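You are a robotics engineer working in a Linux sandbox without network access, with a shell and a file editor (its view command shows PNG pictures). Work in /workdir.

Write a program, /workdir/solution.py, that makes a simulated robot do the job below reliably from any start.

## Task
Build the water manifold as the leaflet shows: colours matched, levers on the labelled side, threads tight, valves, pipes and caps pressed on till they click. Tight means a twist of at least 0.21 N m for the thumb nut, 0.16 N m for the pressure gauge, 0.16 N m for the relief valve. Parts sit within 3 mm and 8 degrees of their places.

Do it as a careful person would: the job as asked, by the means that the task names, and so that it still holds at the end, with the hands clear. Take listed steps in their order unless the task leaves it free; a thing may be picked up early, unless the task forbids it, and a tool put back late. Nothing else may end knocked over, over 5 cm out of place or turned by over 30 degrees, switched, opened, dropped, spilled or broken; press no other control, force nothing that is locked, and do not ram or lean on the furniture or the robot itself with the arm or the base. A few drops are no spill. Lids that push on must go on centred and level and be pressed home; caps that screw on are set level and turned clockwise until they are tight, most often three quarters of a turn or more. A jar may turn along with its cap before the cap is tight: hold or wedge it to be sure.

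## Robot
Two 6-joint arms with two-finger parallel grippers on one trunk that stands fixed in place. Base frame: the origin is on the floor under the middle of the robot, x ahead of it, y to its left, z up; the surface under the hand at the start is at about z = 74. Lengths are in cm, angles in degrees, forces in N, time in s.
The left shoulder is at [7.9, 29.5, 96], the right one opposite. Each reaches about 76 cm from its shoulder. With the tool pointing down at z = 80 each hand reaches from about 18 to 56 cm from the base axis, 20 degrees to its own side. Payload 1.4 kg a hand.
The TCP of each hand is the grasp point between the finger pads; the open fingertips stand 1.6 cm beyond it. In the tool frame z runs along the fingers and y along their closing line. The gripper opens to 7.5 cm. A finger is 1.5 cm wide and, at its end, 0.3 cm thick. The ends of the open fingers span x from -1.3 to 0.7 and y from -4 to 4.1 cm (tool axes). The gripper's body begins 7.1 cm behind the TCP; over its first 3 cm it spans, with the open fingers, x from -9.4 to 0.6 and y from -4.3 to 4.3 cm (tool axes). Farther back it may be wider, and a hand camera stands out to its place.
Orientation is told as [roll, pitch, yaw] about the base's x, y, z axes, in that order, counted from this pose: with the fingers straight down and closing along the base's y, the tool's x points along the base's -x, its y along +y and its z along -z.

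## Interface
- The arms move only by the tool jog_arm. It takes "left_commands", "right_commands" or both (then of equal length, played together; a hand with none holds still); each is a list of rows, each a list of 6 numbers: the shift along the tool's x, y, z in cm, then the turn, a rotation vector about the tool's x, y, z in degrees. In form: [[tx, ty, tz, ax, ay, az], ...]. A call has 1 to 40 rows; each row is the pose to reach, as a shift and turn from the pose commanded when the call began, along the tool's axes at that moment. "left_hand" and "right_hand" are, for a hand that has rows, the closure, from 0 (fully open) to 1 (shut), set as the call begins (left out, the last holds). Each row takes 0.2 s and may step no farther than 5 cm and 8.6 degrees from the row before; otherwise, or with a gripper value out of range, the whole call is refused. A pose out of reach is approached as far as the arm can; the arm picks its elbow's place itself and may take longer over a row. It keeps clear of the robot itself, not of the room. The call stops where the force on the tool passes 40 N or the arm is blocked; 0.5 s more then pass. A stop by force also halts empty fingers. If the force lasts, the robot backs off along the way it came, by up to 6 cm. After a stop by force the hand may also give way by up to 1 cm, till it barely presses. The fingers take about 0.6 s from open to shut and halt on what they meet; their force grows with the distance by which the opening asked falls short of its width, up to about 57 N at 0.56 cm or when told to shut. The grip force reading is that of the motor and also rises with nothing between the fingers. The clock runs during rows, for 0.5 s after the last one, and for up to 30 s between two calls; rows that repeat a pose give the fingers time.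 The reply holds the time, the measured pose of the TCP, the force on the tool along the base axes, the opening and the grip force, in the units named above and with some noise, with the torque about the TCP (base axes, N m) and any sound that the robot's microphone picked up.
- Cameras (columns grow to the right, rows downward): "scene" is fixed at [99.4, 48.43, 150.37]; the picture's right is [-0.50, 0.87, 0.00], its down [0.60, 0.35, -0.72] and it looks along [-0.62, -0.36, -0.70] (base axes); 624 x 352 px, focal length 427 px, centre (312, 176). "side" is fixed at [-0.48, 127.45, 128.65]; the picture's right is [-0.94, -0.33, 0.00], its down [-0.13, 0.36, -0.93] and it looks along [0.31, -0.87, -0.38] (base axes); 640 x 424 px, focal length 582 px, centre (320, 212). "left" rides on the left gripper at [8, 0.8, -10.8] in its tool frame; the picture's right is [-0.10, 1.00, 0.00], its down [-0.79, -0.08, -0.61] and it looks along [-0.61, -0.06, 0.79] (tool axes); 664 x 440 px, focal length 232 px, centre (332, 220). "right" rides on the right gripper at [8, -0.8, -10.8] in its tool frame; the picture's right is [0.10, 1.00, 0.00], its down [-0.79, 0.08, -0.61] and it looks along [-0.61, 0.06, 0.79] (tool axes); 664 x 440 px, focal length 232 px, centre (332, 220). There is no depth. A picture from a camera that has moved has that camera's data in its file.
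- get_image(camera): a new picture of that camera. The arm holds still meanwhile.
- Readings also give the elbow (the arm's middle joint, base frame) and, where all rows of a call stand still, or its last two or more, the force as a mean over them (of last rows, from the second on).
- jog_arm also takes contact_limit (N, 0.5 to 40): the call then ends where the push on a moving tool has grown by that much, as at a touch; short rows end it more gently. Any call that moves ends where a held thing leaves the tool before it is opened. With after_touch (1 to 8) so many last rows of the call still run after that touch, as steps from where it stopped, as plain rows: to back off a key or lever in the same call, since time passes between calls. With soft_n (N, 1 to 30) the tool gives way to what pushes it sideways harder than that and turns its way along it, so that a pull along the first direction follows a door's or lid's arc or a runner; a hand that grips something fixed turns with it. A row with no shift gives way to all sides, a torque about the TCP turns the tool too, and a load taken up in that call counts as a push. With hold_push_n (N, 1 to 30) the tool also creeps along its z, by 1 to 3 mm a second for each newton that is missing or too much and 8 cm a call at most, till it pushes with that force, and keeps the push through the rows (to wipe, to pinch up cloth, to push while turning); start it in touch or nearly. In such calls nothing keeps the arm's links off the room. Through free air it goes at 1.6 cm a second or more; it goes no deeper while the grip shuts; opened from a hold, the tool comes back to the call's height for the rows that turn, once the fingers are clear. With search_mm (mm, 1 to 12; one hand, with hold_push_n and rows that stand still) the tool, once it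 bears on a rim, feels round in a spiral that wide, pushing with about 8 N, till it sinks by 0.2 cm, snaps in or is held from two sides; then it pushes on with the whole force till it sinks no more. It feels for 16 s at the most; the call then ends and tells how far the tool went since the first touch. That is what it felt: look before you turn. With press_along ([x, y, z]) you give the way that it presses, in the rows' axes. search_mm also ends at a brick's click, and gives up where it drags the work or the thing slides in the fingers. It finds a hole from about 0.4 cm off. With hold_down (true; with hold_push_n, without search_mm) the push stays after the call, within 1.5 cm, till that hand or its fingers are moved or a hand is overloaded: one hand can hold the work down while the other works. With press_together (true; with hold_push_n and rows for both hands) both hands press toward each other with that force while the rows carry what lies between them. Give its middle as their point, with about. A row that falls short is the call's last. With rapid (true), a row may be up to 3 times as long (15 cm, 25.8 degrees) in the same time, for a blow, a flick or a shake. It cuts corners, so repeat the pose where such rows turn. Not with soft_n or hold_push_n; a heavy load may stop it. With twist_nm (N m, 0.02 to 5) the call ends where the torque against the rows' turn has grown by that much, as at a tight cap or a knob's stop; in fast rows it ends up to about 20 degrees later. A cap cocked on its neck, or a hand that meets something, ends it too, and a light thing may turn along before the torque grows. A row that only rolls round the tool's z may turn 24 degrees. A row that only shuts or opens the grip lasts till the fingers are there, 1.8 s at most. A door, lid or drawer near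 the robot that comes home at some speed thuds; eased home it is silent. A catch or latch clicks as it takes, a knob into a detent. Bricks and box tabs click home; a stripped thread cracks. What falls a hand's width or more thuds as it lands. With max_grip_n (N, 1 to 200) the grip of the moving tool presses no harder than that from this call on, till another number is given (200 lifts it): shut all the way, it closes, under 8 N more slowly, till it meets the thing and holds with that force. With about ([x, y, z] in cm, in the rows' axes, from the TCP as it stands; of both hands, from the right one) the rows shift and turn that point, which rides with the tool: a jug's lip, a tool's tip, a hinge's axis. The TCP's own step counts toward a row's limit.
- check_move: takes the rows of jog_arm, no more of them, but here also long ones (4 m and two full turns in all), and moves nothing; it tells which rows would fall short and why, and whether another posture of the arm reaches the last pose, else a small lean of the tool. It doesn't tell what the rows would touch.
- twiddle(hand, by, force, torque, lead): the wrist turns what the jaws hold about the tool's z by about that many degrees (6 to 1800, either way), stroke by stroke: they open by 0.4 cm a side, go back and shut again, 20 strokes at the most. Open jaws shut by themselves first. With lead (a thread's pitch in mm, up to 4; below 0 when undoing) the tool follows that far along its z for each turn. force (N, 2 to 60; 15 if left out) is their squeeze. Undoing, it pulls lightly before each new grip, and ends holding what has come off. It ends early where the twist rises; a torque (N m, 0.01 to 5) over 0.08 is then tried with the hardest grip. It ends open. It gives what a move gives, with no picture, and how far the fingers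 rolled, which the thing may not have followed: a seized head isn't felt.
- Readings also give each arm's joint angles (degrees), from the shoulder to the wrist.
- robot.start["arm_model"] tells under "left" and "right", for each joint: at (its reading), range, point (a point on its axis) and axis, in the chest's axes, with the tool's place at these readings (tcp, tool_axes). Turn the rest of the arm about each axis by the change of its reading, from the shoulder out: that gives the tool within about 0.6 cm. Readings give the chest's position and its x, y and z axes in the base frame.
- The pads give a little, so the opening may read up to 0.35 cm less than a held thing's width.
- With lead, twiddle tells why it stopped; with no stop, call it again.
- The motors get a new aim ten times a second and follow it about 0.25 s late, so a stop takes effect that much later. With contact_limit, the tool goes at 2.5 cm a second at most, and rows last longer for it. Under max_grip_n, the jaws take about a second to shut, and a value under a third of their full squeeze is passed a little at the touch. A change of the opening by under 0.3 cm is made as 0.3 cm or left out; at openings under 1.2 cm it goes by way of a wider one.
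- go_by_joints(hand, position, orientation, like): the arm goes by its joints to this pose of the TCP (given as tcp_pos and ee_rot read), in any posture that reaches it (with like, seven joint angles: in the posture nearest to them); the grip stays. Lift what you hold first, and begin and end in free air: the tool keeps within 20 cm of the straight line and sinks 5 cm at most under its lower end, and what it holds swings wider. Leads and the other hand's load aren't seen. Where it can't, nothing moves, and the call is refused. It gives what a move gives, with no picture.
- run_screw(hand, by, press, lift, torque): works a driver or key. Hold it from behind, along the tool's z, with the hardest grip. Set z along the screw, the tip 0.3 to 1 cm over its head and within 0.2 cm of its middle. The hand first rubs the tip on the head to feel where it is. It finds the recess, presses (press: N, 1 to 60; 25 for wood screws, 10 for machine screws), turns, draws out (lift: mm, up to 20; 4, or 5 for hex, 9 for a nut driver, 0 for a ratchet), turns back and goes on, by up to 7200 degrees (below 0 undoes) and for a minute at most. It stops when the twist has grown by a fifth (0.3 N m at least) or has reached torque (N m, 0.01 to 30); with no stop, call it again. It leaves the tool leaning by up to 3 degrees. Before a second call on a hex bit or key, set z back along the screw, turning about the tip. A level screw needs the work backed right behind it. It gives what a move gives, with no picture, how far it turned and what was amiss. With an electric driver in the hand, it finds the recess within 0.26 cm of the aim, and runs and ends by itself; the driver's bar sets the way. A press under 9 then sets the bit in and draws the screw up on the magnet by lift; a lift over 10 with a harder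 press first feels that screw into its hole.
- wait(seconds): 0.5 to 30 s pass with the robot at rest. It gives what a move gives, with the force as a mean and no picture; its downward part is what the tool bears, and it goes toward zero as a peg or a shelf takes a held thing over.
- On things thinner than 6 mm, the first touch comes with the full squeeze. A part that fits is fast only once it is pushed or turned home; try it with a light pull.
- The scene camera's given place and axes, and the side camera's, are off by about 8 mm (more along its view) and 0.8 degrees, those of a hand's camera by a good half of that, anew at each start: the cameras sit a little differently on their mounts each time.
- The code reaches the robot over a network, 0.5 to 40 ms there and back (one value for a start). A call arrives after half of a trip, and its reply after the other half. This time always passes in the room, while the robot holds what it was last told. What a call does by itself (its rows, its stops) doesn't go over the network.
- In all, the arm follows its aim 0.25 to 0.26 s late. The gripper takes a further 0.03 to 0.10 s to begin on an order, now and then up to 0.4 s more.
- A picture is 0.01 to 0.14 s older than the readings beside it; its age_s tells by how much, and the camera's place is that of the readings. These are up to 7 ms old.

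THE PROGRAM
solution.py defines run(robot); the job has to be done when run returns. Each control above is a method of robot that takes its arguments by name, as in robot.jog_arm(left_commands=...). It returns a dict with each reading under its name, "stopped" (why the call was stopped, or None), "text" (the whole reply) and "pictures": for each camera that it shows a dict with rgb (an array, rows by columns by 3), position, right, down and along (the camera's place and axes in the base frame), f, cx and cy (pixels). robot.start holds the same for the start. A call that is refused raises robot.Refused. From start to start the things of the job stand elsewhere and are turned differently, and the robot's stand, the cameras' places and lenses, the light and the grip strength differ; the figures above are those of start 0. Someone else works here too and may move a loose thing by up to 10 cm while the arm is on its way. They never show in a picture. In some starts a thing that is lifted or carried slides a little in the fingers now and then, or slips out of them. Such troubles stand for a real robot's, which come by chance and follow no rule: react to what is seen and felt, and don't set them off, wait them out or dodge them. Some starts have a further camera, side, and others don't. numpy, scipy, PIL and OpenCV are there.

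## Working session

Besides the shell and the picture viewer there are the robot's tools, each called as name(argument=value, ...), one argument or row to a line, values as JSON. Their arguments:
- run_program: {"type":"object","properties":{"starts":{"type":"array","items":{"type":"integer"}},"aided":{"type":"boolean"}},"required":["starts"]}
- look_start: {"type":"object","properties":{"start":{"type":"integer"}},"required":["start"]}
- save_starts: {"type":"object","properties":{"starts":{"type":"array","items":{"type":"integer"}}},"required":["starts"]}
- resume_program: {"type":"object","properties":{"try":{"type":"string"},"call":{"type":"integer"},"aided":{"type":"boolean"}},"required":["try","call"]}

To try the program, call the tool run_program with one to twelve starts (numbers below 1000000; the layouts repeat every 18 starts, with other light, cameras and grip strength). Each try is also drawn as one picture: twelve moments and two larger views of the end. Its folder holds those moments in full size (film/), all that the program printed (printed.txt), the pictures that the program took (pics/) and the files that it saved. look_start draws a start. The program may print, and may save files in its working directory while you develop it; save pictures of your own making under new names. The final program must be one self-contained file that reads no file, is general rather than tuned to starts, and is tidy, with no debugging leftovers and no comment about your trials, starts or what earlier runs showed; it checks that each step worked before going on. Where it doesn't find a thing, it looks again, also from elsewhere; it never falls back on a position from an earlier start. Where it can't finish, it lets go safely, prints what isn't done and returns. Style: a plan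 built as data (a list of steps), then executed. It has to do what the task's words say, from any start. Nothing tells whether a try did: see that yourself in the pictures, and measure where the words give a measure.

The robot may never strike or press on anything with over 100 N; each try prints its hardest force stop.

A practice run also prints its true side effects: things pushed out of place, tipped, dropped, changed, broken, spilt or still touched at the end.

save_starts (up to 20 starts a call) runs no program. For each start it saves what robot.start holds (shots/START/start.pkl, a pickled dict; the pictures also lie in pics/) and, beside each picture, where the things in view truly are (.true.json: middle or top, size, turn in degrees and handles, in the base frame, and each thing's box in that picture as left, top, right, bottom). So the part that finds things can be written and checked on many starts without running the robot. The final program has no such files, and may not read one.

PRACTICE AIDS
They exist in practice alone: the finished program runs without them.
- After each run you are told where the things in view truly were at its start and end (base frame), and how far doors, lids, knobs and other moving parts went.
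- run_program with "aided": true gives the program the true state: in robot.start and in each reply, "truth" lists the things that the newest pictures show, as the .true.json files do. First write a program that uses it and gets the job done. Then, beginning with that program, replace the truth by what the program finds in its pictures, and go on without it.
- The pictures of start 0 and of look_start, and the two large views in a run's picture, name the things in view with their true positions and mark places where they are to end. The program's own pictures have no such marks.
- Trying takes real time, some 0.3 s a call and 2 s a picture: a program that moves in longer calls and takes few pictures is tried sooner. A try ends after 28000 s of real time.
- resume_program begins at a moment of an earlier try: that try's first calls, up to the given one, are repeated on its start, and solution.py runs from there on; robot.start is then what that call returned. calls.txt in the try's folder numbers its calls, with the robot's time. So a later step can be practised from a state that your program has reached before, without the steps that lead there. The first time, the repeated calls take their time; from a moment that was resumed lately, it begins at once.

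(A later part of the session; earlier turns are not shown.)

```bash
cd /workdir && echo 141; W=190 ./lg 036_start141 1330 1600 "grep -v step\|track\|rivals" | cut -c1-190 | head -70; W=190 ./lg 036_start141 1375 1440 "grep step" | cut -c1-150 | awk 'NR%4==1'
```

```text
141
[1330] press 0 [-0. -0.09 0.19 0.13 -0.01 -0.06] trim [-0.03 0.01 0.1 ] F[6. 4. 2.] [-0.07 0.18 0.03] None T(-0.6 -6.8 5.9 t1 y-89)
[1335] inspect [70, 45, 41] 119 [-0.45 0.38 0. 0.02 -0.01 -0.05] T(-0.6 -6.8 5.9 t1 y-89)
[1335] checkpoint == lever check at valve 1 sim 1964.9
[1335] back out 1 [0. 0. 1.] 0.4
[1340] lever 119 142 [0.05 0.02 -0.15 -0. 0.03 -0. ] from [-10.26 0.25 13.51] TRUE 0.0 (plate -90.0)
[1340] checkpoint == lever check at valve 2 sim 1975.9
[1343] lever 100 137 [-0.23 -0.19 3.16 -0.01 -0.01 0.04] from [-9.75 -2.39 13.59] TRUE 2.0 (plate -90.0)
[1346] lever 114 139 [0.1 -0.12 0.34 0.01 -0.01 0.02] from [-10.48 6.18 11.07] TRUE 2.0 (plate -90.0)
[1346] checkpoint == lever check at valve 3 sim 1982.7
[1350] lever 96 139 [-0.33 0.15 -1.13 0. -0.02 -0.02] from [-10.65 -0.74 13.66] TRUE -2.0 (plate -90.0)
[1350] checkpoint == lever check at valve 4 sim 1994.1
[1353] lever 103 144 [-0.24 0.18 2.44 0.01 0.02 -0.04] from [-10.63 -0.41 13.03] TRUE 1.0 (plate -90.0)
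[1353] checkpoint == pipe 1 sim 1997.0
[1353] carry blue pipe [55.69 -38.72 74.92] 0.04 r w6.9 -20>-5 stop[31. 2.]
[1367] down [0.02 -0.16 -0.25 -0.04 -0.05 0.04] open 7.5 F[-9. 2. 1.]
[1368] shut 6.83 6.9 [-0.05 -0.06 -0.49 -0.07 -0.03 -0.03]
[1372] held 96 0.8 [-0.17 0.29 0.41 -0.09 0.01 0.08] | other 52 [-0.35 -9.35 0.41 -0.76 0.02 1.11] 6.83
[1375] held 103 0.87 [0.34 0.34 -0.21 0.01 -0.01 0.07] | other 101 [0.29 -0.63 -0.31 -0.1 -0. 0.22] 6.83
[1379] step [0. 0.] [-0.27 -0.02 0.14 -0.01 -0.05 0.64] push -0.4 F[-1. -2. 0.] T(-15.6 -0.1 0.2 t87 y-10)
[1380] step [0. 0.] [-0.17 -0.03 0.15 -0.03 0.08 0.29] push -0.06 F[-0. -2. 0.] T(-15.6 0.0 -0.1 t87 y-10)
[1381] step [0. 0.] [-0.17 -0.04 0.21 0.01 0.11 0.02] push 0.03 F[-0. 0. 1.] T(-15.6 0.1 -0.4 t87 y-10)
[1382] step [0. 0.] [-0.09 -0.15 0.2 0.02 0.11 0.02] push 0.32 F[1. 1. 3.] T(-15.6 0.1 -0.4 t87 y-10)
[1383] step [0. 0.] [-0.09 -0.15 0.22 0.03 0.12 0.02] push 0.62 F[0. 1. 4.] T(-15.6 0.1 -0.4 t87 y-10)
[1384] sink [-0.09 -0.15 0.25 0.02 0.11 0.03] push 0.51 F[2. 3. 4.] T(-15.6 0.1 -0.4 t87 y-10)
[1387] carry blue pipe [30.38 -0.84 74.92] 0.03 r w1.8 -43>45 stop[29. -7.]u
[1398] down [-0.16 0.31 -0.1 -0.05 -0.03 0.05] open 4.86 F[1. -1. 2.]
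[1399] shut 2.15 1.8 [-0.29 0.19 -0.13 0.01 -0.05 0.04]
[1403] held 31 0.6 [0.2 -0.25 0.42 -0.02 -0.04 -0.03] | other 39 [-0.23 10.87 -0. 0.79 0.04 1.09] 2.15
[1406] held 28 0.57 [0.15 0.42 0.22 -0. -0.04 0.03] | other 34 [-0.25 9.54 0.31 0.62 0.02 1. ] 2.15
[1409] step [0. 0.] [-0.39 -0.53 0.27 0.01 0.01 0.56] push -0.49 F[0. 0. 0.] T(-17.0 -6.0 0.8 t0 y-149)
[1410] step [0. 0.] [-0.42 -0.47 0.24 -0.01 0.05 0.24] push -0.02 F[-0. -0. 0.] T(-17.1 -5.9 0.5 t0 y-149)
[1411] step [0. 0.] [-0.49 -0.35 0.33 -0.05 0.02 -0.14] push -0.07 F[1. 0. 0.] T(-17.1 -5.9 0.1 t0 y-149)
[1412] sink [-0.01 -0.19 0.26 -0.13 0.14 -0.3 ] push 0.33 F[-1. 0. 3.] T(-17.2 -5.9 0.0 t0 y-149)
[1413] sink [0.38 0.16 0.14 -0.14 0.16 -0.31] push 0.49 F[-2. -1. 2.] T(-17.1 -5.9 0.0 t0 y-149)
[1416] carry blue pipe [28.63 -6.76 77.45] 1.0 l w1.8 -20>-20
[1431] down [-0.01 0.08 -0.01 0.03 -0.05 0.05] open 4.86 F[-0. 4. -2.]
[1432] shut 1.91 1.8 [0.29 0.14 0.23 -0.08 0.23 -0.24]
[1436] held 61 0.58 [0.95 0.62 -0.19 0.12 -0.11 0.02] | other 70 [0.9 2.11 -0.43 -0.16 -0.12 -0.06] 1.91
[1439] held 60 0.57 [0.21 0.1 0. 0.01 -0.01 0.02] | other 70 [0.25 2.08 -0.24 -0.15 -0.02 -0.16] 1.91
[1439] mount 327 491 [0.05 0.31 -0.04 0. 0.04 0.11]
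[1445] held 60 0.57 [0.17 0.27 0.08 0.03 -0. 0.01] | other 73 [0.04 1.66 -0.21 -0.17 -0.01 -0.21] 1.87
[1445] mount 320 513 [0.07 0.27 -0.01 0. 0.05 0.16]
[1446] step [0. 0.] [0.22 0.48 -0.11 0. 0.05 2.19] push -0.33 F[0. -1. 0.] T(0.0 6.7 11.8 t5 y-146)
[1447] step [0. 0.] [0.21 0.48 -0.01 -0.02 0.1 1.92] push 0.03 F[2. -2. -0.] T(0.0 6.7 11.5 t5 y-146)
[1448] step [0. 0.] [0.11 0.32 -0.11 0.06 0.04 1.79] push 0.18 F[4. -3. 1.] T(0.1 6.6 11.4 t5 y-146)
[1449] step [0. 0.] [-0.02 0.28 -0.11 0.1 -0.03 1.54] push 0.05 F[1. -2. 0.] T(0.1 6.6 11.1 t5 y-146)
[1450] step [0. 0.] [0.11 0.31 0.01 0.04 0.07 1.15] push -0.05 F[2. -1. 1.] T(0.1 6.7 10.7 t5 y-146)
[1451] step [0. 0.] [0.06 0.23 -0.02 0.05 0.06 1.13] push 0.33 F[5. -2. 6.] T(0.1 6.7 10.7 t5 y-146)
[1452] step [0. 0.] [-0.05 0.06 -0.05 0.07 0.05 1.12] push 0.69 F[5. -3. 4.] T(0.1 6.7 10.7 t5 y-146)
[1453] step [0. 0.] [-0.26 -0.28 0. 0.07 0.02 1.11] push 0.69 F[1. -0. 4.] T(0.0 6.7 10.7 t4 y-146)
[1454] step [0. 0.] [-0.26 -0.28 0. 0.07 0.02 1.11] push 0.7 F[2. 1. 4.] T(0.0 6.7 10.7 t5 y-146)
[1455] step [-0.04 -0.02] [-0.49 -0.48 -0.04 0.15 -0.16 1.08] push 0.67 F[-2. 2. 1.] T(0.2 6.6 10.7 t5 y-146)
[1456] step [0.02 -0.06] [-0.33 -0.24 -0.01 -0.18 0.05 1.15] push 0.77 F[4. -2. 5.] T(-0.2 6.8 10.8 t6 y-146)
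[1457] step [0.08 -0.01] [-0.33 -0.23 0.03 0.02 -0.08 1.11] push 0.66 F[2. -1. 4.] T(-0.1 6.7 10.7 t6 y-146)
[1458] step [0.07 0.07] [-0.33 -0.23 -0.06 0.03 -0.09 1.11] push 0.7 F[4. -2. 6.] T(0.0 6.7 10.7 t7 y-145)
[1459] step [-0.01 0.11] [-0.49 -0.48 -0.15 0.11 -0.14 1.09] push 0.68 F[-1. 2. 1.] T(0.0 6.7 10.7 t7 y-145)
[1460] step [-0.09 0.08] [-0.6 -0.31 -0.13 -0.02 -0.09 1.15] push 0.76 F[5. -4. 6.] T(-0.3 6.8 10.7 t14 y-145)
[1461] step [-0.13 0.01] [-0.83 -0.51 -0.25 0.02 -0.16 1.13] push 0.68 F[5. -4. 4.] T(-0.5 6.9 10.7 t20 y-145)
[1462] step [-0.11 -0.08] [-0.19 0.36 -0.22 -0.6 0.29 0.39] push -0.04 F[7. -5. 0.] T(-1.1 7.3 9.9 t22 y-145)
[1463] sink [-0.03 0.27 -0.15 -0.5 0.43 -0.14] push 0.27 F[1. -0. 2.] T(-1.0 7.4 9.4 t21 y-145)
[1464] sink [0.13 0.17 -0.01 -0.46 0.51 -0.44] push 0.3 F[-0. -0. 1.] T(-1.0 7.5 9.1 t22 y-145)
[1465] sink [0.26 0.2 0.03 -0.48 0.57 -0.64] push 0.4 F[-1. 1. 0.] T(-1.0 7.5 8.9 t22 y-145)
[1466] sink [0.31 0.29 -0.03 -0.55 0.61 -0.81] push 0.42 F[-0. 0. 1.] T(-1.1 7.6 8.7 t22 y-145)
[1467] sink [0.36 0.37 -0.04 -0.63 0.67 -1.09] push 0.32 F[-1. -1. 1.] T(-1.1 7.7 8.5 t22 y-145)
[1468] sink [0.41 0.45 -0.02 -0.69 0.71 -1.32] push 0.37 F[-2. 0. 3.] T(-1.2 7.7 8.3 t22 y-145)
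[1469] sink [0.54 0.49 -0.03 -0.76 0.8 -1.63] push 0.29 F[0. -1. 2.] T(-1.3 7.8 8.0 t23 y-145)
[1470] sink [0.59 0.57 -0.08 -0.89 0.89 -1.96] push 0.27 F[-1. -1. 2.] T(-1.4 7.9 7.6 t23 y-145)
[1471] sink [0.69 0.74 -0.08 -1.04 0.98 -2.37] push 0.19 F[-0. -0. 1.] T(-1.6 8.0 7.2 t23 y-145)
[1472] sink [0.82 0.77 -0.05 -1.18 1.12 -2.85] push 0.12 F[0. 0. 3.] T(-1.7 8.1 6.7 t24 y-145)
[1473] sink [0.87 0.85 -0.02 -1.31 1.21 -3.24] push 0.2 F[1. -1. 2.] T(-1.8 8.3 6.3 t23 y-145)
[1375] held 103 0.87 [0.34 0.34 -0.21 0.01 -0.01 0.07] | other 101 [0.29 -0.63 -0.31 -0.1 -0. 0.22] 6.83
[1382] step [0. 0.] [-0.09 -0.15 0.2 0.02 0.11 0.02] push 0.32 F[1. 1. 3.] T(-15.6 0.1 -0.4 t87 y-10)
[1390] track blue pipe 0.75 0.79 64 [-0.03 -0.01 -0.81 -0.35 0.21 -0.02]
[1395] track blue pipe 0.61 0.81 128 [-0.01 -0.01 -0.12 0.01 0.04 0. ]
[1406] held 28 0.57 [0.15 0.42 0.22 -0. -0.04 0.03] | other 34 [-0.25 9.54 0.31 0.62 0.02 1. ] 2.15
[1412] sink [-0.01 -0.19 0.26 -0.13 0.14 -0.3 ] push 0.33 F[-1. 0. 3.] T(-17.2 -5.9 0.0 t0 y-149)
[1420] track blue pipe 0.89 0.92 100 [0.07 -0.02 0. -0.04 0.03 0.02]
[1431] down [-0.01 0.08 -0.01 0.03 -0.05 0.05] open 4.86 F[-0. 4. -2.]
[1439] mount 327 491 [0.05 0.31 -0.04 0. 0.04 0.11]
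```

```bash
cd /workdir && echo 147; W=190 ./lg 036_start147 262 600 "grep -v step\|rivals\|stroke\|torque" | cut -c1-190 | head -120
```

```text
147
[262] inspect [610, 315, 322] 871 [0.09 -0.38 -0.03 -0.09 -0.11 0.14] T(-1.3 -0.1 3.1 t0 y-90)
[262] checkpoint == thumb nut at the inlet end sim 369.7
[262] carry thumb nut [28.59 21.49 75.2 ] 1.0 l w2.72 -20>-20
[266] track thumb nut 0.95 0.9 57 [0. 0. 0. -0.12 -0.06 -0.07]
[266] track thumb nut 0.95 0.92 58 [0. 0. 0. -0.12 -0.06 -0.07]
[269] track thumb nut 1.0 0.87 125 [0.02 -0.01 0. -0.02 0.07 0.13]
[269] track thumb nut 1.0 0.87 125 [0.02 -0.01 0. -0.02 0.07 0.13]
[270] down [0.19 0.18 -0.17 0.03 -0.02 0.03] open 5.41 F[1. 0. 2.]
[271] shut 2.69 2.72 [0.12 0.25 -0.16 0.03 -0.05 0.12]
[272] !! left stopped in row 5 (left hand): the held thing left the tool [-1.9 1. -0.7]
[272] TROUBLE thumb nut at the inlet end the thumb nut slipped out of the left hand 
[274] checkpoint == thumb nut at the inlet end sim 391.4
[291] found thumb nut [28.28 21.5 75.35] -1.0 0.85 0.73
[291] survey 5 missing [] trays {1: array([-0. , -5.5 , 32.25]), -1: array([-0. , -5. , -32.75])}
[300] found thumb nut [28.65 21.38 75.47] -1.0 0.84 0.71
[300] examined thumb nut [28.65 21.38 75.47] tilt 180 0.71 TRUE [29.0, 20.4, 75.2] tilt 0
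[300] carry thumb nut [28.65 21.38 75.47] -1.0 r w2.72 -40>40 stop[24. -13.]
[304] track thumb nut 0.99 0.65 42 [-0.01 0. -0. -0.18 0.36 -0.09]
[304] track thumb nut 0.95 0.65 42 [-0.01 0. -0. -0.15 0.48 -0.18]
[309] track thumb nut 0.81 0.53 69 [-0.03 0.02 -0. 0.05 0.17 -0.11]
[309] track thumb nut 0.81 0.53 68 [-0.03 0.02 -0. 0.04 0.16 -0.11]
[313] down [-0.25 0.19 0.15 -0.04 -0.02 0.04] open 5.41 F[1. 2. -0.]
[314] shut 2.65 2.72 [-0.5 0.15 0.03 0. -0.05 0.05]
[318] held 13 0.28 [-0.03 0.09 0.05 -0.04 0. -0.02] | other 15 [0.01 19.31 -0.01 0.02 -0. 0.54] 2.65
[321] held 24 0.51 [0.08 0.37 -0.08 -0. -0. 0.03] | other 22 [-0. -1.17 -0.01 -0.32 -0. 0.51] 2.65
[325] step [0. 0.] [0.03 -0.25 0.01 0.02 -0.07 0.57] push -0.38 F[0. -2. 1.] T(-10.8 -9.1 0.5 t80 y-5)
[326] step [0. 0.] [-0.1 -0.13 -0.02 -0.04 -0.07 0.28] push 0.01 F[0. -1. -0.] T(-10.9 -9.2 0.2 t80 y-5)
[327] step [0. 0.] [-0.08 -0.2 0.04 -0.01 0.04 -0.02] push 0.0 F[-0. -2. 0.] T(-10.8 -9.0 -0.1 t80 y-5)
[328] step [0. 0.] [-0.1 -0.13 0.03 -0.03 0.01 -0.31] push 0.01 F[-0. -2. 1.] T(-10.9 -9.1 -0.4 t80 y-4)
[329] sink [0.03 -0.25 0.12 0.06 0.12 -0.61] push 0.2 F[-0. -0. 2.] T(-10.8 -9.0 -0.7 t80 y-5)
[330] sink [-0.32 -0.11 0.12 0.1 0.09 -0.63] push 0.49 F[-2. -1. 3.] T(-10.7 -9.0 -0.7 t80 y-4)
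[331] sink [-0.34 -0.05 0.06 0.3 -0. -0.61] push 0.51 F[-3. -2. 4.] T(-10.6 -9.1 -0.7 t80 y-4)
[343] found thumb nut [24.85 -13.95 75.32] 0.0 0.96 0.9
[343] examined thumb nut [24.85 -13.95 75.32] tilt 90 0.9 TRUE [24.9, -15.1, 75.3] tilt 90
[343] carry thumb nut [24.85 -13.95 75.4 ] 0.0 l w2.72 -25>19 stop[24. 3.]
[347] track thumb nut 0.96 0.88 58 [-0. -0.02 -0.88 -0.17 -0.01 -0.21]
[347] track thumb nut 0.95 0.88 58 [-0.01 -0.02 -1.13 -0.17 0.02 -0.18]
[351] track thumb nut 0.97 0.71 97 [-0.01 0. -0.44 -0.07 -0.05 0.03]
[351] track thumb nut 0.97 0.72 99 [-0.01 -0.01 -3.17 -0.11 -0.1 -0.01]
[358] down [-0.16 -0.17 0.14 0.01 -0.06 0.04] open 5.41 F[0. 0. -2.]
[359] shut 2.54 2.72 [-0.17 -0.08 0.11 -0.01 -0.08 0.07]
[363] held 45 1.0 [-0.12 -0.03 0.09 -0.06 -0. -0.06] | other 42 [-0.11 9.39 0.11 -0.04 0. 0.13] 2.54
[366] held 38 0.84 [-0.16 -0.11 0.1 0. 0. 0.06] | other 38 [-0.16 4.71 0.13 -0.12 -0. 0.36] 2.5
[369] step [0. 0.] [-0.16 0.09 -0.04 -0.03 0.06 0.7 ] push -0.4 F[0. 0. -1.] T(-11.1 9.1 -0.1 t48 y-48)
[370] step [0. 0.] [0.1 0.32 0.03 -0.07 0.13 0.31] push -0.08 F[-1. 0. 1.] T(-11.1 9.2 -0.5 t48 y-48)
[371] step [0. 0.] [0.29 0.36 0.06 -0.06 0.17 0.03] push 0.02 F[-2. 1. 0.] T(-11.2 9.2 -0.8 t48 y-48)
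[372] step [0. 0.] [0.55 0.59 0.05 -0.07 0.15 0.01] push 0.31 F[-2. 3. 1.] T(-11.1 9.2 -0.8 t47 y-48)
[373] step [0. 0.] [0.74 0.62 0.05 -0.06 0.16 -0.02] push 0.59 F[-3. 6. 3.] T(-11.1 9.2 -0.8 t47 y-48)
[374] sink [0.65 0.6 0.05 -0.05 0.13 0.03] push 0.55 F[2. -5. 1.] T(-11.1 9.2 -0.8 t47 y-48)
[375] sink [0.65 0.61 0.1 -0.07 0.15 0.01] push 0.48 F[1. -2. 2.] T(-11.1 9.2 -0.8 t47 y-48)
[387] found thumb nut [23.81 4.24 75.13] 0.69 0.88 0.57
[387] found thumb nut [24.07 4.27 74.85] 0.7 0.94 0.88
[387] examined thumb nut [24.07 4.27 74.85] tilt 46 0.88 TRUE [24.4, 3.2, 75.1] tilt 47
[387] carry thumb nut [24.07 4.27 75.14] 0.7 l w2.72 -26>20
[390] track thumb nut 0.89 1.0 66 [0. -0.01 -5.15 -0.32 0.08 0.09]
[390] track thumb nut 0.91 0.97 64 [-0. -0. 4.34 -0.15 0.08 0.05]
[394] track thumb nut 0.88 0.68 92 [0.01 -0.01 5.32 0.17 -0.09 -0.11]
[394] track thumb nut 0.87 0.67 92 [0.01 -0.01 5.72 0.18 -0.07 -0.09]
[400] down [-0.01 -0.21 0.4 0.06 0.03 -0.01] open 5.41 F[1. -1. -1.]
[401] shut 2.54 2.72 [0.11 0.1 0.17 0. 0. -0.02]
[405] held 25 0.52 [-0.08 -0.01 0.18 -0.04 0.01 -0.03] | other 28 [-0. -0.38 0.13 -0.32 -0.01 0.25] 2.54
[408] held 29 0.64 [-0.05 -0.01 0.11 -0.05 0.01 -0.04] | other 33 [0.1 -0.6 0.11 -0.42 -0.02 0.62] 2.5
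[408] mount 232 361 [-0.22 0.7 0.1 0.1 -0.04 0.21]
[412] held 14 0.3 [-0.02 0.01 -0.01 0.06 0. 0.07] | other 33 [0.19 -0.21 0.19 -0.32 -0.04 0.59] 2.5
[412] mount 229 370 [-0.38 0.83 -0.07 0.16 -0.06 0.18]
[416] step [0. 0.] [0.25 0.18 0.02 0.04 -0. 2.95] push -0.2 F[3. -1. -1.] T(0.1 14.9 6.9 t3 y112)
[417] step [0. 0.] [0.17 -0.29 0.1 0.23 -0.04 2.93] push 0.07 F[-2. -0. 0.] T(0.3 14.9 6.9 t2 y112)
[418] step [0. 0.] [0.07 -0.3 0.11 0.02 0. 2.67] push 0.11 F[-1. 0. -0.] T(0.1 14.9 6.6 t2 y112)
[419] step [0. 0.] [0.06 -0.3 0.17 0.09 -0.01 2.33] push -0.04 F[1. -0. 1.] T(0.1 14.9 6.3 t2 y112)
[420] step [0. 0.] [0.06 -0.3 0.21 0.04 0.01 1.99] push -0.05 F[2. 0. 0.] T(0.1 14.9 6.0 t2 y112)
[421] step [0. 0.] [0.16 -0.21 0.18 0.02 0.03 1.72] push -0.02 F[0. 1. 0.] T(0.0 14.9 5.7 t2 y112)
[422] step [0. 0.] [0.07 -0.4 0.05 -0.01 -0.07 1.42] push 0.08 F[1. 0. 2.] T(0.1 14.9 5.4 t2 y112)
[423] sink [-1. -0.97 -0.02 0.22 -0.41 1.38] push 0.76 F[-1. 1. 4.] T(0.3 14.6 5.5 t1 y112)
[423] is in? [-1. -0.97 -0.02 0.22 -0.41 1.38]
[424] screw from -5 to 30 opening 4.2 height 1.38
[427] TROUBLE thumb nut at the inlet end the fingers lost the thumb nut 
[430] checkpoint == thumb nut at the inlet end sim 635.7
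[430] carry thumb nut [35.39 9.89 79.78] 1.0 l w2.72 -21>-20
[433] track thumb nut -0.28 0.0 0 [0. 0. 0. 0. 0. 0.]
[433] track thumb nut -0.17 0.0 0 [0. 0. 0. -0.86 0.38 0. ]
[436] plate 309 0.65 [-0.03 0.02 -0.06 -0.07 0.02 0.05] [157, 169, 309, 308, 306, 176, 161]
[436] TROUBLE thumb nut at the inlet end the thumb nut is not where it was 
[436] checkpoint == thumb nut at the inlet end sim 646.7
[436] carry thumb nut [35.34 9.89 79.78] 1.0 l w2.72 -20>-20
[439] track thumb nut -0.3 0.0 0 [0. 0. 0. 0. 0. 0.]
[439] track thumb nut -0.15 0.0 0 [0. 0. 0. -0.86 0.5 0. ]
[442] plate 308 0.65 [0.05 -0. 0.01 0.01 0.02 0.08] [167, 170, 306, 308, 308, 180, 158, 165, 171, 169, 308, 308, 177, 161]
[442] TROUBLE thumb nut at the inlet end the thumb nut is not where it was 
[442] checkpoint == thumb nut at the far end sim 657.6
[453] found thumb nut [42.99 4.86 74.79] 1.0 0.92 0.79
[453] survey 3 missing [] trays {1: array([0.05, -5.44, 32.21]), -1: array([0.05, -4.94, -32.79])}
[462] found thumb nut [43.05 4.57 75.02] -1.0 0.9 0.7
[462] examined thumb nut [43.05 4.57 75.02] tilt 180 0.7 TRUE [43.5, 3.6, 74.8] tilt 0
[462] carry thumb nut [43.05 4.57 75.02] -1.0 r w2.72 -40>40 stop[24. -13.]
[466] track thumb nut 0.87 0.63 39 [-0.02 -0. 0. -0.03 0.31 0.01]
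[466] track thumb nut 0.84 0.61 37 [-0.01 0. 0. -0.07 0.49 -0.11]
[471] track thumb nut 0.6 0.54 68 [-0.03 -0.01 0. -0.04 0.14 -0.07]
[471] track thumb nut 0.6 0.54 68 [-0.03 -0.01 0. -0.04 0.14 -0.07]
[472] down [0.1 0.04 -0.01 0.05 -0.04 -0.01] open 4.61 F[0. -1. 0.]
[473] shut 2.69 2.72 [0. -0.12 0.06 0.09 -0.07 0.1 ]
[477] held 9 0.2 [-0.01 0.02 0.01 -0.02 -0. -0.01] | other 12 [0.02 19.61 0.04 0.03 -0. 0.6 ] 2.69
[480] held 21 0.45 [-0.04 0.75 0.04 -0.02 0.01 0.05] | other 22 [-0.08 -0.68 -0.01 -0.31 0.01 0.52] 2.69
[484] step [0. 0.] [0.25 -0.19 -0.07 -0.01 -0.03 0.67] push -0.35 F[1. 1. 0.] T(-10.9 -9.1 0.3 t80 y0)
[485] step [0. 0.] [0.14 -0.14 -0.07 -0.05 -0.07 0.39] push 0.03 F[0. -0. 0.] T(-11.0 -9.1 0.0 t80 y1)
[486] step [0. 0.] [-0.11 0.03 -0.08 -0.05 -0.07 -0.01] push -0.1 F[-2. -5. 2.] T(-11.0 -9.1 -0.4 t80 y1)
[487] step [0. 0.] [-0.22 0.08 -0.14 -0.1 -0.08 -0.24] push -0.02 F[-0. -3. 0.] T(-11.0 -9.1 -0.6 t80 y1)
[488] sink [-0.45 0.17 -0.08 -0.08 -0.1 -0.31] push 0.43 F[-1. -2. 3.] T(-11.0 -9.1 -0.7 t80 y1)
[489] sink [-0.7 0.33 0.04 -0.05 -0.08 -0.33] push 0.48 F[-2. -1. 3.] T(-11.0 -9.1 -0.7 t80 y1)
[501] found thumb nut [25.17 -13.67 75.3 ] -0.0 0.96 0.9
[501] examined thumb nut [25.17 -13.67 75.3 ] tilt 90 0.9 TRUE [25.3, -14.8, 75.3] tilt 90
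[501] carry thumb nut [25.17 -13.67 75.4 ] -0.0 r w2.72 40>-50
[504] track thumb nut 0.77 0.82 42 [0.02 -0. -0.51 -0.14 -0.04 -0.02]
[504] track thumb nut 0.78 0.82 42 [0.03 0. -0.49 -0.14 -0.05 -0.04]
[509] track thumb nut 0.83 0.8 88 [0.05 0. 0.53 -0.02 -0. -0.15]
[509] track thumb nut 0.83 0.8 87 [0.05 0. 0.58 -0.02 -0.01 -0.16]
[515] down [0.15 -0.11 -0.14 0. 0.05 0.07] open 5.41 F[-2. -4. 2.]
[516] shut 2.5 2.72 [0.19 -0.25 -0.39 0.02 0. 0.02]
[520] held 40 0.91 [-0.01 0.09 -0.02 0.02 0.01 0. ] | other 39 [-0.11 5.75 -0.2 -0.15 0.01 0.49] 2.5
[523] held 25 0.57 [0.02 0.02 0. -0. 0. -0. ] | other 30 [-0.1 8.71 0.05 0.06 0.01 0.18] 2.5
[523] mount 144 199 [-0.07 0.48 0.25 0.26 0.07 0.04]
```

```bash
cd /workdir && ./py tmp/z2.py 036_start147:300 036_start147:462 036_start147:412 036_start147:318 && cat src/35_detect.py
```

```text
# ---------------------------------------------------------------- finding parts

SPINS = pose(rotation=about(Z, -15 * DEG * np.arange(24)))


def lattice(step, count):
    """Level shifts on a square grid, the shortest first."""
    shifts = np.c_[tuple(combinations(*[step * np.arange(-count, count + 1)] * 2, [0]))]
    return shifts[np.argsort(dot(shifts, shifts))]


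def likeness(shot, kind, frame, mask, shifts=np.zeros((1, 3))):
    """How much a picture looks like a part at a pose, for each of some shifts of it.

    Gives the agreement (1 at best), the share of the part that is in view, and its area in square cm.
    """
    centre = apply(frame, kind.middle) + shifts.mean(0)
    points, colours, count, area = kind.face(unit(centre - shot.origin) @ frame[:3, :3])
    local = ((apply(frame, points) - shot.origin) @ shot.camera[:3, :3]).astype(np.float32)
    local = local + (shifts @ shot.camera[:3, :3]).astype(np.float32)[:, None]
    columns, rows = shot.cells(shot.centre + shot.focal * local[..., :2] / np.maximum(local[..., 2:], 0.5))
    shown = mask[rows, columns]
    odds = shot.palette.table[colours, shot.shades[rows, columns]] * shown / np.float32(255)
    seen, spill = shown[:, :count].sum(1) / max(count, 1), odds[:, count:].sum(1) / (shown[:, count:].sum(1) + 1)
    return 2 * odds[:, :count].sum(1) / max(count, 1) - seen * (1 + spill * (0.6 + spill)), seen, area


def best_shots(shots, point, count=3):
    """The few pictures that show a place best."""
    near = point + np.array([[0, 0, 0], [2, 0, 0], [-2, 0, 0], [0, 2, 0], [0, -2, 0], [0, 0, 2]])
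    seen = [shot for shot in shots if shot.shows(near).sum() >= 4]
    return sorted(seen, key=lambda shot: size(point - shot.origin) ** 2 / max(shot.origin[2] - point[2], 1)
                  + 5 * (~shot.shows(near)).sum())[:count]


def postures(kind, tumbled):
    """The ways in which a part may rest, each with its middle over the origin.

    Unless they have tumbled, squat parts stand and no part is upside down.
    """
    count = 90 if kind is BAR else 16
    for rest in [rest for rest in kind.rests if tumbled or rest[2, 2] > (0.99 if kind.squat else -0.5)]:
        level = abs(rest[2, 2]) > 0.99
        for yaw in np.arange(1 if level and not kind.keyed else count) * 2 * math.pi / count:
            yield pose(rotation=about(Z, yaw)) @ rest


def polish(shot, kind, frame, mask):
    """Slides and turns a part on its floor till the picture fits best."""
    level = abs(frame[2, 2]) > 0.99 and not kind.keyed
    for step in (0.25, 0.12):
        shifts = lattice(step, 2)
        turns = [0] if level else step / kind.reach * np.array([0, -1, 1, -2, 2])
        frames = [swing(about(Z, yaw), apply(frame, kind.middle)) @ frame for yaw in turns]
        scores = np.array([likeness(shot, kind, each, mask, shifts)[0] for each in frames])
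        best, shift = np.unravel_index(scores.argmax(), scores.shape)
        frame = shifted(frames[best], shifts[shift])
    return frame


def turn_lever(shot, kind, frame, mask):
    """Turns a valve about its axis till its lever is where the picture shows it. Other parts stay as they are."""
    if kind not in VALVES.values():
        return frame
    turns = np.arange(-60, 61, 5) * DEG
    frames = frame @ pose(rotation=about(Z, turns))
    return frames[np.argmax([likeness(shot, kind, each, mask)[0][0] for each in frames] - 0.15 * abs(turns))]


class Sighting:
    """A part as it may be seen in some pictures. Each picture's pose is a little off, so each has its own frame."""

    def __init__(self, kind, frame, shot, shots, masks):
        self.kind, self.frames = kind, {shot: polish(shot, kind, frame, masks[shot])}
        frame, shifts = self.frames[shot], lattice(0.25, 4)
        for other in best_shots(shots, apply(frame, kind.middle)):
            if other is not shot:
                scores = likeness(other, kind, frame, masks[other], shifts)[0] - 0.15 * dot(shifts, shifts)
                self.frames[other] = shifted(frame, shifts[scores.argmax()])
        self.part, self.edges = Part(kind, frame), None
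        self.weigh(masks)

    def weigh(self, masks):
        agreement, seen, area = np.array([np.hstack(likeness(shot, self.kind, frame, masks[shot]))
                                          for shot, frame in self.frames.items()]).T
        self.share = agreement.sum() / max(seen.sum(), 0.8, 0.5 * len(seen))
        self.worth = max(self.share, 0) * area.mean() * (1 if self.edges is None else 0.2 + 0.8 * self.edges)
        self.worth *= 0.75 if self.kind.propped(self.part.frame) else 1 if self.part.frame[2, 2] > 0.9 else 0.9
        if self.kind.squat:
            centres = np.array([apply(frame, self.kind.middle)[:2] for frame in self.frames.values()])
            distance = np.mean([size(shot.origin - self.part.centre) for shot in self.frames])
            self.worth /= 1 + centres.var(0).sum() / (0.025 * distance) ** 2

    def trace(self, masks, others):
        """Fits the part to its edges in each picture and notes how many of them are where they should be."""
        fits = {shot: refine([shot], self.kind.solids, frame, rest_spread(self.kind, frame, up=0.2), others, (3, 1.5))
                for shot, frame in self.frames.items()}
        self.edges = sum(fit.hits for fit in fits.values()) / (1 + sum(fit.total for fit in fits.values()))
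        self.frames = {shot: fit.frame for shot, fit in fits.items()}
        self.part.frame = self.frames[best_shots(self.frames, self.part.centre)[0] if len(fits) > 1 else next(iter(fits))]
        self.weigh(masks)


def proposals(shots, kind, places, masks, tumbled):
    """Likely sightings of a part with its middle over some of these places."""
    found, frames = [], list(postures(kind, tumbled))
    tiles = np.unique(np.floor(places[:, :2] / 6), axis=0, return_inverse=True)[1].ravel()
    for tile in np.unique(tiles):
        shifts = places[tiles == tile]
        for shot in best_shots(shots, shifts.mean(0) + Z, 2):
            scores = np.array([likeness(shot, kind, frame, masks[shot], shifts)[0] for frame in frames])
            for _ in range(4):
                best, shift = np.unravel_index(scores.argmax(), scores.shape)
                if scores[best, shift] < 0.1:
                    break
                found.append(Sighting(kind, shifted(frames[best], shifts[shift]), shot, shots, masks))
                alike = np.array([frame[:3, 2] @ frames[best][:3, 2] > 0.5 and (frame[:3, 0] @ frames[best][:3, 0] > 0.3
                                                                               or not kind.keyed) for frame in frames])
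                scores[np.ix_(alike, np.linalg.norm(shifts - shifts[shift], axis=1) < 1.8)] = -1
    return found


def propped_proposals(shots, kind, places, masks, others):
    """Likely sightings of a part that leans on something, in pictures taken from all round some places."""
    found, shifts = [], np.vstack([places, places + 0.6 * Z])
    frames = [pose(rotation=about(Z, yaw * DEG)) @ kind.resting(tilt, spin) for tilt in range(15, 180, 15)
              for spin in range(0, 360, 30 if kind.keyed else 360) for yaw in range(0, 360, 20)]
    scores = np.array([sum(likeness(shot, kind, frame, masks[shot], shifts)[0] for shot in shots) for frame in frames])
    for best in np.argsort(-scores.max(1))[:12]:
        frame = shifted(frames[best], shifts[scores[best].argmax()])
        spread = carried(spreads(10, 10, 0.3, 0.3), apply(frame, kind.middle), frame[:3, 3])
        fit = refine(shots, kind.solids, frame, spread, others, (8, 5, 3))
        found.append(Sighting(kind, fit.frame, shots[1], shots, masks))
    return found


def hints(shots, masks, colour, places):
    """Which places of a level grid have this colour somewhere above them."""
    best = 0
    for height in (1.0, 2.2, 3.6):
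        points = places + Z * height
        shown = np.array([shot.shows(points, masks[shot]) & (np.linalg.norm(points - shot.origin, axis=-1) < 45)
                          for shot in shots])
        odds = np.array([shot.odds_at(colour, shot.project(points)) for shot in shots])
        best = np.maximum(best, (odds * shown).sum(0) / np.maximum(shown.sum(0), 1))
    return best > 0.35


def overlap(first, second):
    """Whether two parts' solids run deep into each other."""
    if size(first.centre - second.centre) > first.kind.reach + second.kind.reach:
        return False
    for a, b in ((first, second), (second, first)):
        points = apply(inverse(b.frame) @ a.frame, np.vstack([a.kind.skin, a.kind.middle]))
        if min(solid.distance(points).min() for solid in b.kind.solids) < -0.55:
            return True
    return False


def find_parts(shots, scene, area, tumbled, propped=None):
    """Looks for the missing parts in the area that some places span. One kind may be sought in any pose at all."""
    cell, known, wanted = 0.45, scene.parts, scene.missing()
    places = np.stack(np.meshgrid(*(np.arange(area[:, k].min() - 1, area[:, k].max() + 1, cell) for k in (0, 1)), [0],
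                                  indexing="ij"), -1)[:, :, 0]
    places[..., 2] = scene.floor(places)
    others = [part.body for part in known] + scene.leaflet + [scene.beam]
    masks = {shot: shot.open * (1 - shot.cover(others)) for shot in shots}
    colours = {kind: {solid.colour for solid in kind.solids} - {SHINY} for kind in wanted}
    apart = {colour: cell * ndimage.distance_transform_edt(~hints(shots, masks, colour, places))
             for colour in set().union(*colours.values())}
    candidates = []
    for kind in wanted:
        distances = np.sort([apart[colour] for colour in colours[kind]], axis=0)
        near = (distances[0] < 0.5) & (distances[:2].max(0) < kind.reach - 0.3)
        if kind is BAR:
            near = (apart[BRIGHT] < 0.4) & (apart[COPPER] < 5)
        candidates += proposals(shots, kind, places[near], masks, tumbled)
        if kind is propped and near.any():
            candidates += propped_proposals(shots, kind, places[near], masks, others)
    found = []
    while candidates := [each for each in candidates if each.share > 0.25]:
        best = max(candidates, key=lambda each: each.worth)
        part = best.part
        if sum(each.kind is part.kind for each in found) >= wanted[part.kind] or any(
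                overlap(part, other) for other in [*known, *found]):
            candidates.remove(best)
            continue
        if best.edges is None:
            best.trace(masks, [each.body for each in [*known, *found]])
            continue
        candidates.remove(best)
        log('  found', part.kind.name, part.centre, part.frame[2, 2].round(2), round(best.share, 2), round(best.edges, 2))
        for shot in shots:
            masks[shot] = masks[shot] * (1 - shot.cover([(part.kind.solids, best.frames.get(shot, part.frame))]))
        for each in candidates:
            if size(each.part.centre - part.centre) < each.kind.reach + part.kind.reach + 4:
                each.weigh(masks)
        part.edges, part.unsure = best.edges, best.edges < 0.5 or tumbled and part.kind is not BAR
        found.append(part)
    return found


def clear_view(shot, scene, part):
    """The pixels of a picture in which nothing can stand before a part."""
    nearer = [other.body for other in scene.parts
              if size(other.centre - shot.origin) < size(part.centre - shot.origin) - 1]
    return shot.open * (1 - shot.cover(nearer + [scene.beam] * int(shot.origin[0] < part.centre[0])))


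def track(shots, scene, part, slack=1.2, edges=0.6):
    """Corrects a resting part's pose by close pictures. Gives whether it is there, or None if it is out of view.

    Where its colours do not show, as in the fingers' shade, this share of its edges has to.
    """
    kind, others = part.kind, [scene.beam, *scene.bodies(part)]
    mask, shifts = clear_view(shots[-1], scene, part), lattice(slack / 5, 5)
    agreement, seen, _ = likeness(shots[-1], kind, part.frame, mask, shifts)
    if seen[0] < 0.5:
        return None
    found = polish(shots[-1], kind, shifted(part.frame, shifts[(agreement - 0.1 * dot(shifts, shifts)).argmax()]), mask)
    good = []
    for frame in (part.frame, found):
        fit = refine(shots, kind.solids, frame, rest_spread(kind, frame, up=0.3), others, (5, 3, 2, 1.5))
        agreement, seen, _ = likeness(shots[-1], kind, fit.frame, mask)
        log('  track', kind.name, (agreement[0] / max(seen[0], 0.5)).round(2), round(fit.share, 2), fit.hits, tw(part.frame, fit.frame)) if size(part.centre - shots[-1].origin) < 23 and slack != 1.0 else 0
        if fit.share > (0.35 if agreement[0] > 0.2 * seen[0] else edges):
            good.append((fit.share + 0.5 * agreement[0], fit.frame))
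    if good:
        frame = max(good, key=lambda each: each[0])[1]
        part.frame = pose(frame[:3, 3], (part.frame if part.mounted else frame)[:3, :3])
    return bool(good)


def second_thought(shot, scene, part):
    """Gives a part another colour or turns it round if a close picture fits that better. Tells if it did."""
    kind, frame = part.kind, part.frame
    if kind.squat or kind.propped(frame):
        return False
    family = next((list(kinds.values()) for kinds in (VALVES, PIPES) if kind in kinds.values()), [kind])
    if abs(frame[2, 2]) < 0.5:
        frames = [frame, frame @ swing(about(X, math.pi), kind.middle) if kind.keyed
                  else swing(about(Z, math.pi), part.centre) @ frame]
    else:
        frames = frame @ SPINS if kind.keyed else [frame]
    mask = clear_view(shot, scene, part)
    rivals = [(other, each if kind.keyed else polish(shot, other, each, mask)) for other in family for each in frames]
    scores = np.array([likeness(shot, other, each, mask)[0][0] + likeness(shot, LEVERS.get(other, other), each, mask)[0][0]
                       for other, each in rivals]) / 2
    log('  rivals', scores.reshape(len(family), -1).max(1), scores.reshape(len(family), -1)[family.index(kind)][:4]) if len(scores) > 1 else 0
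    if scores.max() < max(scores[family.index(kind) * len(frames)] + 0.1, 0.3):
        return False
    part.kind, part.frame = rivals[scores.argmax()]
    return True


def wrong_way_round(shots, cap):
    """Whether the end of a cap that should be shut shows the dark of its bore, or the open end does not."""
    ring, votes = turned(SPINS[:, :3, :3], X), []
    for shot, (height, outward) in itertools.product(shots, ((0, -1), (CAP.height, 1))):
        fit = refine([shot], CAP.solids, cap.frame, rest_spread(CAP, cap.frame), (), (6, 4, 2.5, 1.5))
        facing = outward * fit.frame[:3, 2] @ unit(shot.origin - cap.centre)
        if fit.share > 0.5 and facing > 0.4:
            points = apply(fit.frame, np.array([0.3, 0.55, 1.0, 1.15])[:, None, None] * ring + height * Z)
            light = np.log(shot.sample(shot.rgb, shot.project(points)).mean(-1) + 4)
            hollow = np.median(light[2:].max(0)) - np.median(light[:2])
            log('   hollow', outward, round(facing, 2), round(hollow, 2), round(fit.share, 2))
            votes.append(outward * (hollow - (0.5 if outward > 0 else 0.2)))
    return sum(votes) > 0


def rest_spread(kind, frame, across=0.4, up=0.12):
    """How far a resting part may be from a rough pose."""
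    upright = abs(frame[2, 2]) > 0.99
    spin = 2 if kind is BAR else 12
    spread = spreads(4 if kind.propped(frame) else 0.3, 0.01 if upright and not kind.keyed else spin, across, up)
    return carried(spread, apply(frame, kind.middle), frame[:3, 3])
```

View /workdir/tmp/b.png

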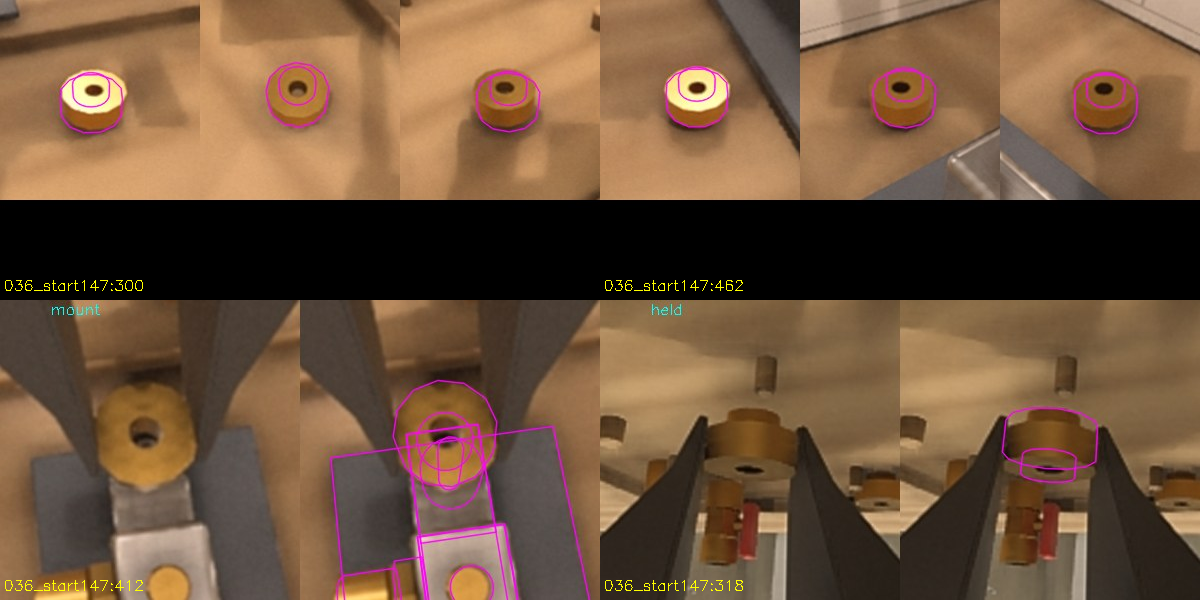

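```bash
cd /workdir && sed -n 1,140p src/25_parts.py
```

```text
# ---------------------------------------------------------------- the things of the job and the hand

@dataclass
class Grip:
    """A place at which the fingers may take a part: their tips pass it by the depth.

    Turns are directions of the closing line in degrees, and the offset moves the place along it.
    Leans are the least and the greatest angle, in degrees, by which the fingers may point away from the part's foot.
    An endwise grip closes along the part's axis; its turns are the directions from which the fingers come.
    What stands out beside the place by no more than the bulge may come between the fingers.
    """
    height: float
    width: float
    depth: float
    turns: tuple = (0,)
    offset: float = 0.0
    cost: float = 0.0
    leans: tuple = (0, 140)
    endwise: bool = False
    bulge: float = 0.06


@dataclass(eq=False)
class Kind:
    """A sort of part. Its z axis points up once it is fitted, and its origin is the middle of its foot."""
    name: str
    solids: list
    grips: list = ()
    rests: list = ()
    keyed: bool = False

    def __post_init__(self):
        self.corners = np.vstack([solid.corners for solid in self.solids])
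        self.height = self.corners[:, 2].max()
        self.middle, self.squat = Z * self.height / 2, self.height < 4.5
        self.reach = np.linalg.norm(self.corners - self.middle, axis=1).max()
        self.skin = np.vstack([solid.skin(max(0.6, self.reach / 20)) for solid in self.solids])
        self.rests = [self.resting(*angles) for angles in [(0, 0), *self.rests]]
        self.faces = {}

    def resting(self, tilt, spin=0):
        """The pose in which the part, tilted by so many degrees, touches the floor with its middle over the origin."""
        rotation = about(Y, tilt * DEG) @ about(Z, spin * DEG)
        return pose(-turned(rotation, self.middle) * [1, 1, 0] - Z * (self.corners @ rotation[2]).min(), rotation)

    def propped(self, frame):
        """Whether the part could keep this pose only by leaning on something."""
        ups = np.array([rest[2, :3] for rest in self.rests])
        apart = angle_between(ups, frame[2, :3]) if self.keyed else angle_between(ups, Z) - angle_between(frame[2, :3], Z)
        return abs(apart).min() > 7 * DEG

    def face(self, direction):
        """Points that stand for the part as seen along a direction, with their colours, and points just around it."""
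        key = tuple(np.round(direction * 8).astype(int))
        if key not in self.faces:
            along = unit(np.array(key, float))
            axes = np.linalg.svd(along[None])[2][1:]
            cell = min(math.sqrt(ConvexHull(self.skin @ axes.T).volume / 90), 0.6)
            ticks = cell * np.arange(-int(self.reach / cell) - 2, int(self.reach / cell) + 3)
            points = self.middle + np.c_[tuple(combinations(ticks, ticks))] @ axes
            eye = self.middle - 300 * along
            depth, colour = cast([(self.solids, np.eye(4))], eye, unit(points - eye))
            hit = np.isfinite(depth)
            apart, (rows, columns) = ndimage.distance_transform_edt(~hit.reshape(len(ticks), -1), return_indices=True)
            ring, nearest = (apart.ravel() > 1) & (apart.ravel() <= 2), (rows * len(ticks) + columns).ravel()
            points = eye + unit(points - eye) * depth[nearest, None]
            inner, ring = hit & (colour != SHINY), np.flatnonzero(ring & (colour[nearest] != SHINY))[::2]
            points[inner] -= 0.08 * unit((points[inner] - self.middle) @ axes.T @ axes)
            colours = np.r_[np.where(colour == BRASS, POLISHED, colour)[inner], colour[nearest[ring]]]
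            self.faces[key] = np.vstack([points[inner], points[ring]]), colours, inner.sum(), inner.sum() * cell ** 2
        return self.faces[key]


PLATE_LENGTH, PLATE_WIDTH, PLATE_TOP, STUD_TOP, STUD_SPAN = 33.5, 8.86, 0.8, 5.5, 15.21
TAB, BAR_TOP, PORT_TOP, STUB_TOP, STUB_SPAN = 0.42, 2.8, 4.3, 4.0, 11.28
PORTS = np.array([1.5, 0.5, -0.5, -1.5]) * 4.505
LABELLED = {"blue": BLUE, "red": RED, "white": WHITE, "green": GREEN}

PLATE = [box(GREY, (-PLATE_WIDTH / 2, PLATE_WIDTH / 2), (-PLATE_LENGTH / 2, PLATE_LENGTH / 2),
             (PLATE_TOP - 0.1, PLATE_TOP))]
STUDS = [lathe(SHINY, (0.78, PLATE_TOP), (0.78, STUD_TOP), sides=12, at=pose(Y * y)) for y in (STUD_SPAN, -STUD_SPAN)]
INLET = pose((0, 11.3, 1.3), about(Y, -90 * DEG))

BAR = Kind("manifold bar", [
    box(SHINY, (-1.24, 1.24), (-12.85, 12.85), (0, BAR_TOP - 0.05)),
    box(BRIGHT, (-1.25, 1.25), (-12.86, 12.86), (BAR_TOP - 0.05, BAR_TOP)),
    box(SHINY, (-1.24, 1.24), (-16.59, 16.59), (0, TAB - 0.03)),
    *[box(BRIGHT, (-1.25, 1.25), (12.86 * k, 16.6 * k), (TAB - 0.03, TAB)) for k in (1, -1)],
    lathe(BRASS, (2.15, 1.25), (2.15, 2.1), sides=6, phase=30 * DEG, at=INLET),
    lathe(BRASS, (1.72, 2.1), (1.72, 3.68), (1.52, 3.78), at=INLET),
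    *[lathe(BRASS, (1.08, BAR_TOP), (1.08, STUB_TOP - 0.08), (0.92, STUB_TOP), at=pose(Y * y))
      for y in (STUB_SPAN, -STUB_SPAN)],
    *[lathe(COPPER, (1.47, BAR_TOP), (1.47, PORT_TOP - 0.08), (1.31, PORT_TOP), at=pose(Y * y)) for y in PORTS]],
    [Grip(3.7, 5.97, 0.65, (0, 180), leans=(0, 30)), Grip(3.9, 5.97, 0.6, (0, 180), cost=0.5, leans=(20, 30))], keyed=True)
SPACER = Kind("spacer sleeve", [lathe(BLACK, (2.17, 0), (2.17, 2.2))], [Grip(1.3, 2.17, 0.7)], [(90, 0)])
NUT = Kind("thumb nut", [lathe(BRASS, (2.76, 0.58), (2.76, 1.6), sides=12), lathe(BRASS, (1.6, 0), (1.6, 0.58))],
           [Grip(1.2, 2.72, 0.45, leans=(0, 125)), Grip(0.68, 2.72, 0.35, leans=(130, 180))],
           [(180, 0), (90, 0), (46, 0)])
GAUGE = Kind("pressure gauge", [
    lathe(BLACK, (4.25, 2.4), (4.55, 2.55), (4.55, 4.1), (4.35, 4.4), sides=32),
    lathe(BRIGHT, (4.07, 4.3), (4.07, 4.42), sides=32),
    lathe(BRASS, (2.08, 0), (2.08, 2.4), sides=6)],
    [Grip(3.4, 4.55, 0.9, leans=(0, 115)), Grip(2.95, 4.55, 0.6, leans=(120, 180))], [(180, 0), (90, 0), (63, 0)])
RELIEF = Kind("relief valve", [
    lathe(BRASS, (1.98, 0), (1.98, 1.5)),
    lathe(BRASS, (2.19, 1.5), (2.19, 3.8)),
    lathe(YELLOW, (2.75, 3.8), (2.75, 5.28), (2.16, 5.58))],
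    [Grip(4.5, 2.75, 0.8), Grip(2.3, 2.19, 0.5, cost=2.0, leans=(60, 120)),
     Grip(1.0, 1.98, 0.5, cost=2.0, leans=(125, 180), bulge=0.12),
     Grip(2.79, 5.58, 0.55, (0, 5, 10), cost=2.0, endwise=True)], [(83.6, 0), (180, 0)])
CAP = Kind("test cap", [lathe(BLACK, (2.66, 0), (2.66, 1.84), (2.0, 2.2))],
           [Grip(1.1, 2.66, 0.65, leans=(0, 180))], [(90, 0), (180, 0)])
VALVES = {name: Kind(f"{name} lever valve", [
    lathe(BRASS, (2.34, 0), (2.34, 5.0)),
    box(colour, (-2.25, -1.65), (-0.57, 0.57), (1.39, 4.5))],
    [Grip(3.8, 2.34, 0.9, (0, 180)), Grip(3.6, 3.42, 0.8, (90, 270), -0.54, 0.3),
     Grip(3.6, 3.49, 0.7, (74, 106, 254, 286), -0.57, 0.6), Grip(3.8, 2.34, 0.7, (25, 155, 205, 335), cost=1.5),
     Grip(1.9, 3.49, 0.7, (74, 106, 254, 286), -0.57, 1.0, leans=(120, 180)),
     Grip(2.5, 5.0, 0.55, range(4, 360, 10), cost=1.5, endwise=True)], [(90, 106), (90, -106), (180, 0)], keyed=True)
    for name, colour in LABELLED.items()}
PIPES = {name: Kind(f"{name} pipe", [
    lathe(colour, (1.55, 0), (1.55, 5.0)),
    lathe(BRASS, (2.26, 5.0), (2.26, 5.55), sides=6),
    lathe(BRASS, (1.8, 5.55), (1.8, 6.8), (1.6, 6.9))],
    [Grip(6.25, 1.8, 0.5, leans=(0, 110), bulge=0.25), Grip(3.2, 1.55, 0.45, cost=0.6),
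     Grip(1.5, 1.55, 0.45, cost=1.0, leans=(115, 180)),
     Grip(3.45, 6.9, 0.15, (0, 5, 10), cost=2.5, endwise=True)], [(88, 30), (180, 0)])
    for name, colour in LABELLED.items()}
LEVERS = {kind: Kind("lever", [Solid(kind.solids[0].corners, SHINY), kind.solids[1]]) for kind in VALVES.values()}
STOCK = {BAR: 1, SPACER: 2, NUT: 2, GAUGE: 1, RELIEF: 1, CAP: 4,
         **{kind: 1 for kind in [*VALVES.values(), *PIPES.values()]}}

TRAY_LENGTH, TRAY_WIDTH, TRAY_FLOOR, TRAY_RIM = 28.0, 25.0, 0.4, 1.25
TRAY = [box(WOOD, (-14, 14), (-12.5, 12.5), (0, TRAY_FLOOR)),
        *[box(WOOD, (13.6 * k, 14 * k), (-12.5, 12.5), (0, TRAY_RIM)) for k in (1, -1)],
        *[box(WOOD, (-14, 14), (12.1 * k, 12.5 * k), (0, TRAY_RIM)) for k in (1, -1)]]
PEG_ROWS = {1: [(8.0, 2.83, 1.4, 1.7), (8.0, 8.5, 1.4, 1.7), (-0.9, 6.0, 0.85, 1.6), (-8.5, 6.0, 0.85, 1.6)],
            -1: [(8.5, 2.8, 1.15, 2.2), (8.5, 8.4, 1.15, 2.2), (-8.0, 5.1, 1.25, 1.3)]}
PEGS = {side: [lathe(WOOD, (width, 0), (width, height), sides=10, at=pose((x, y * k, 0)))
               for x, y, width, height in rows for k in (1, -1)] for side, rows in PEG_ROWS.items()}
```

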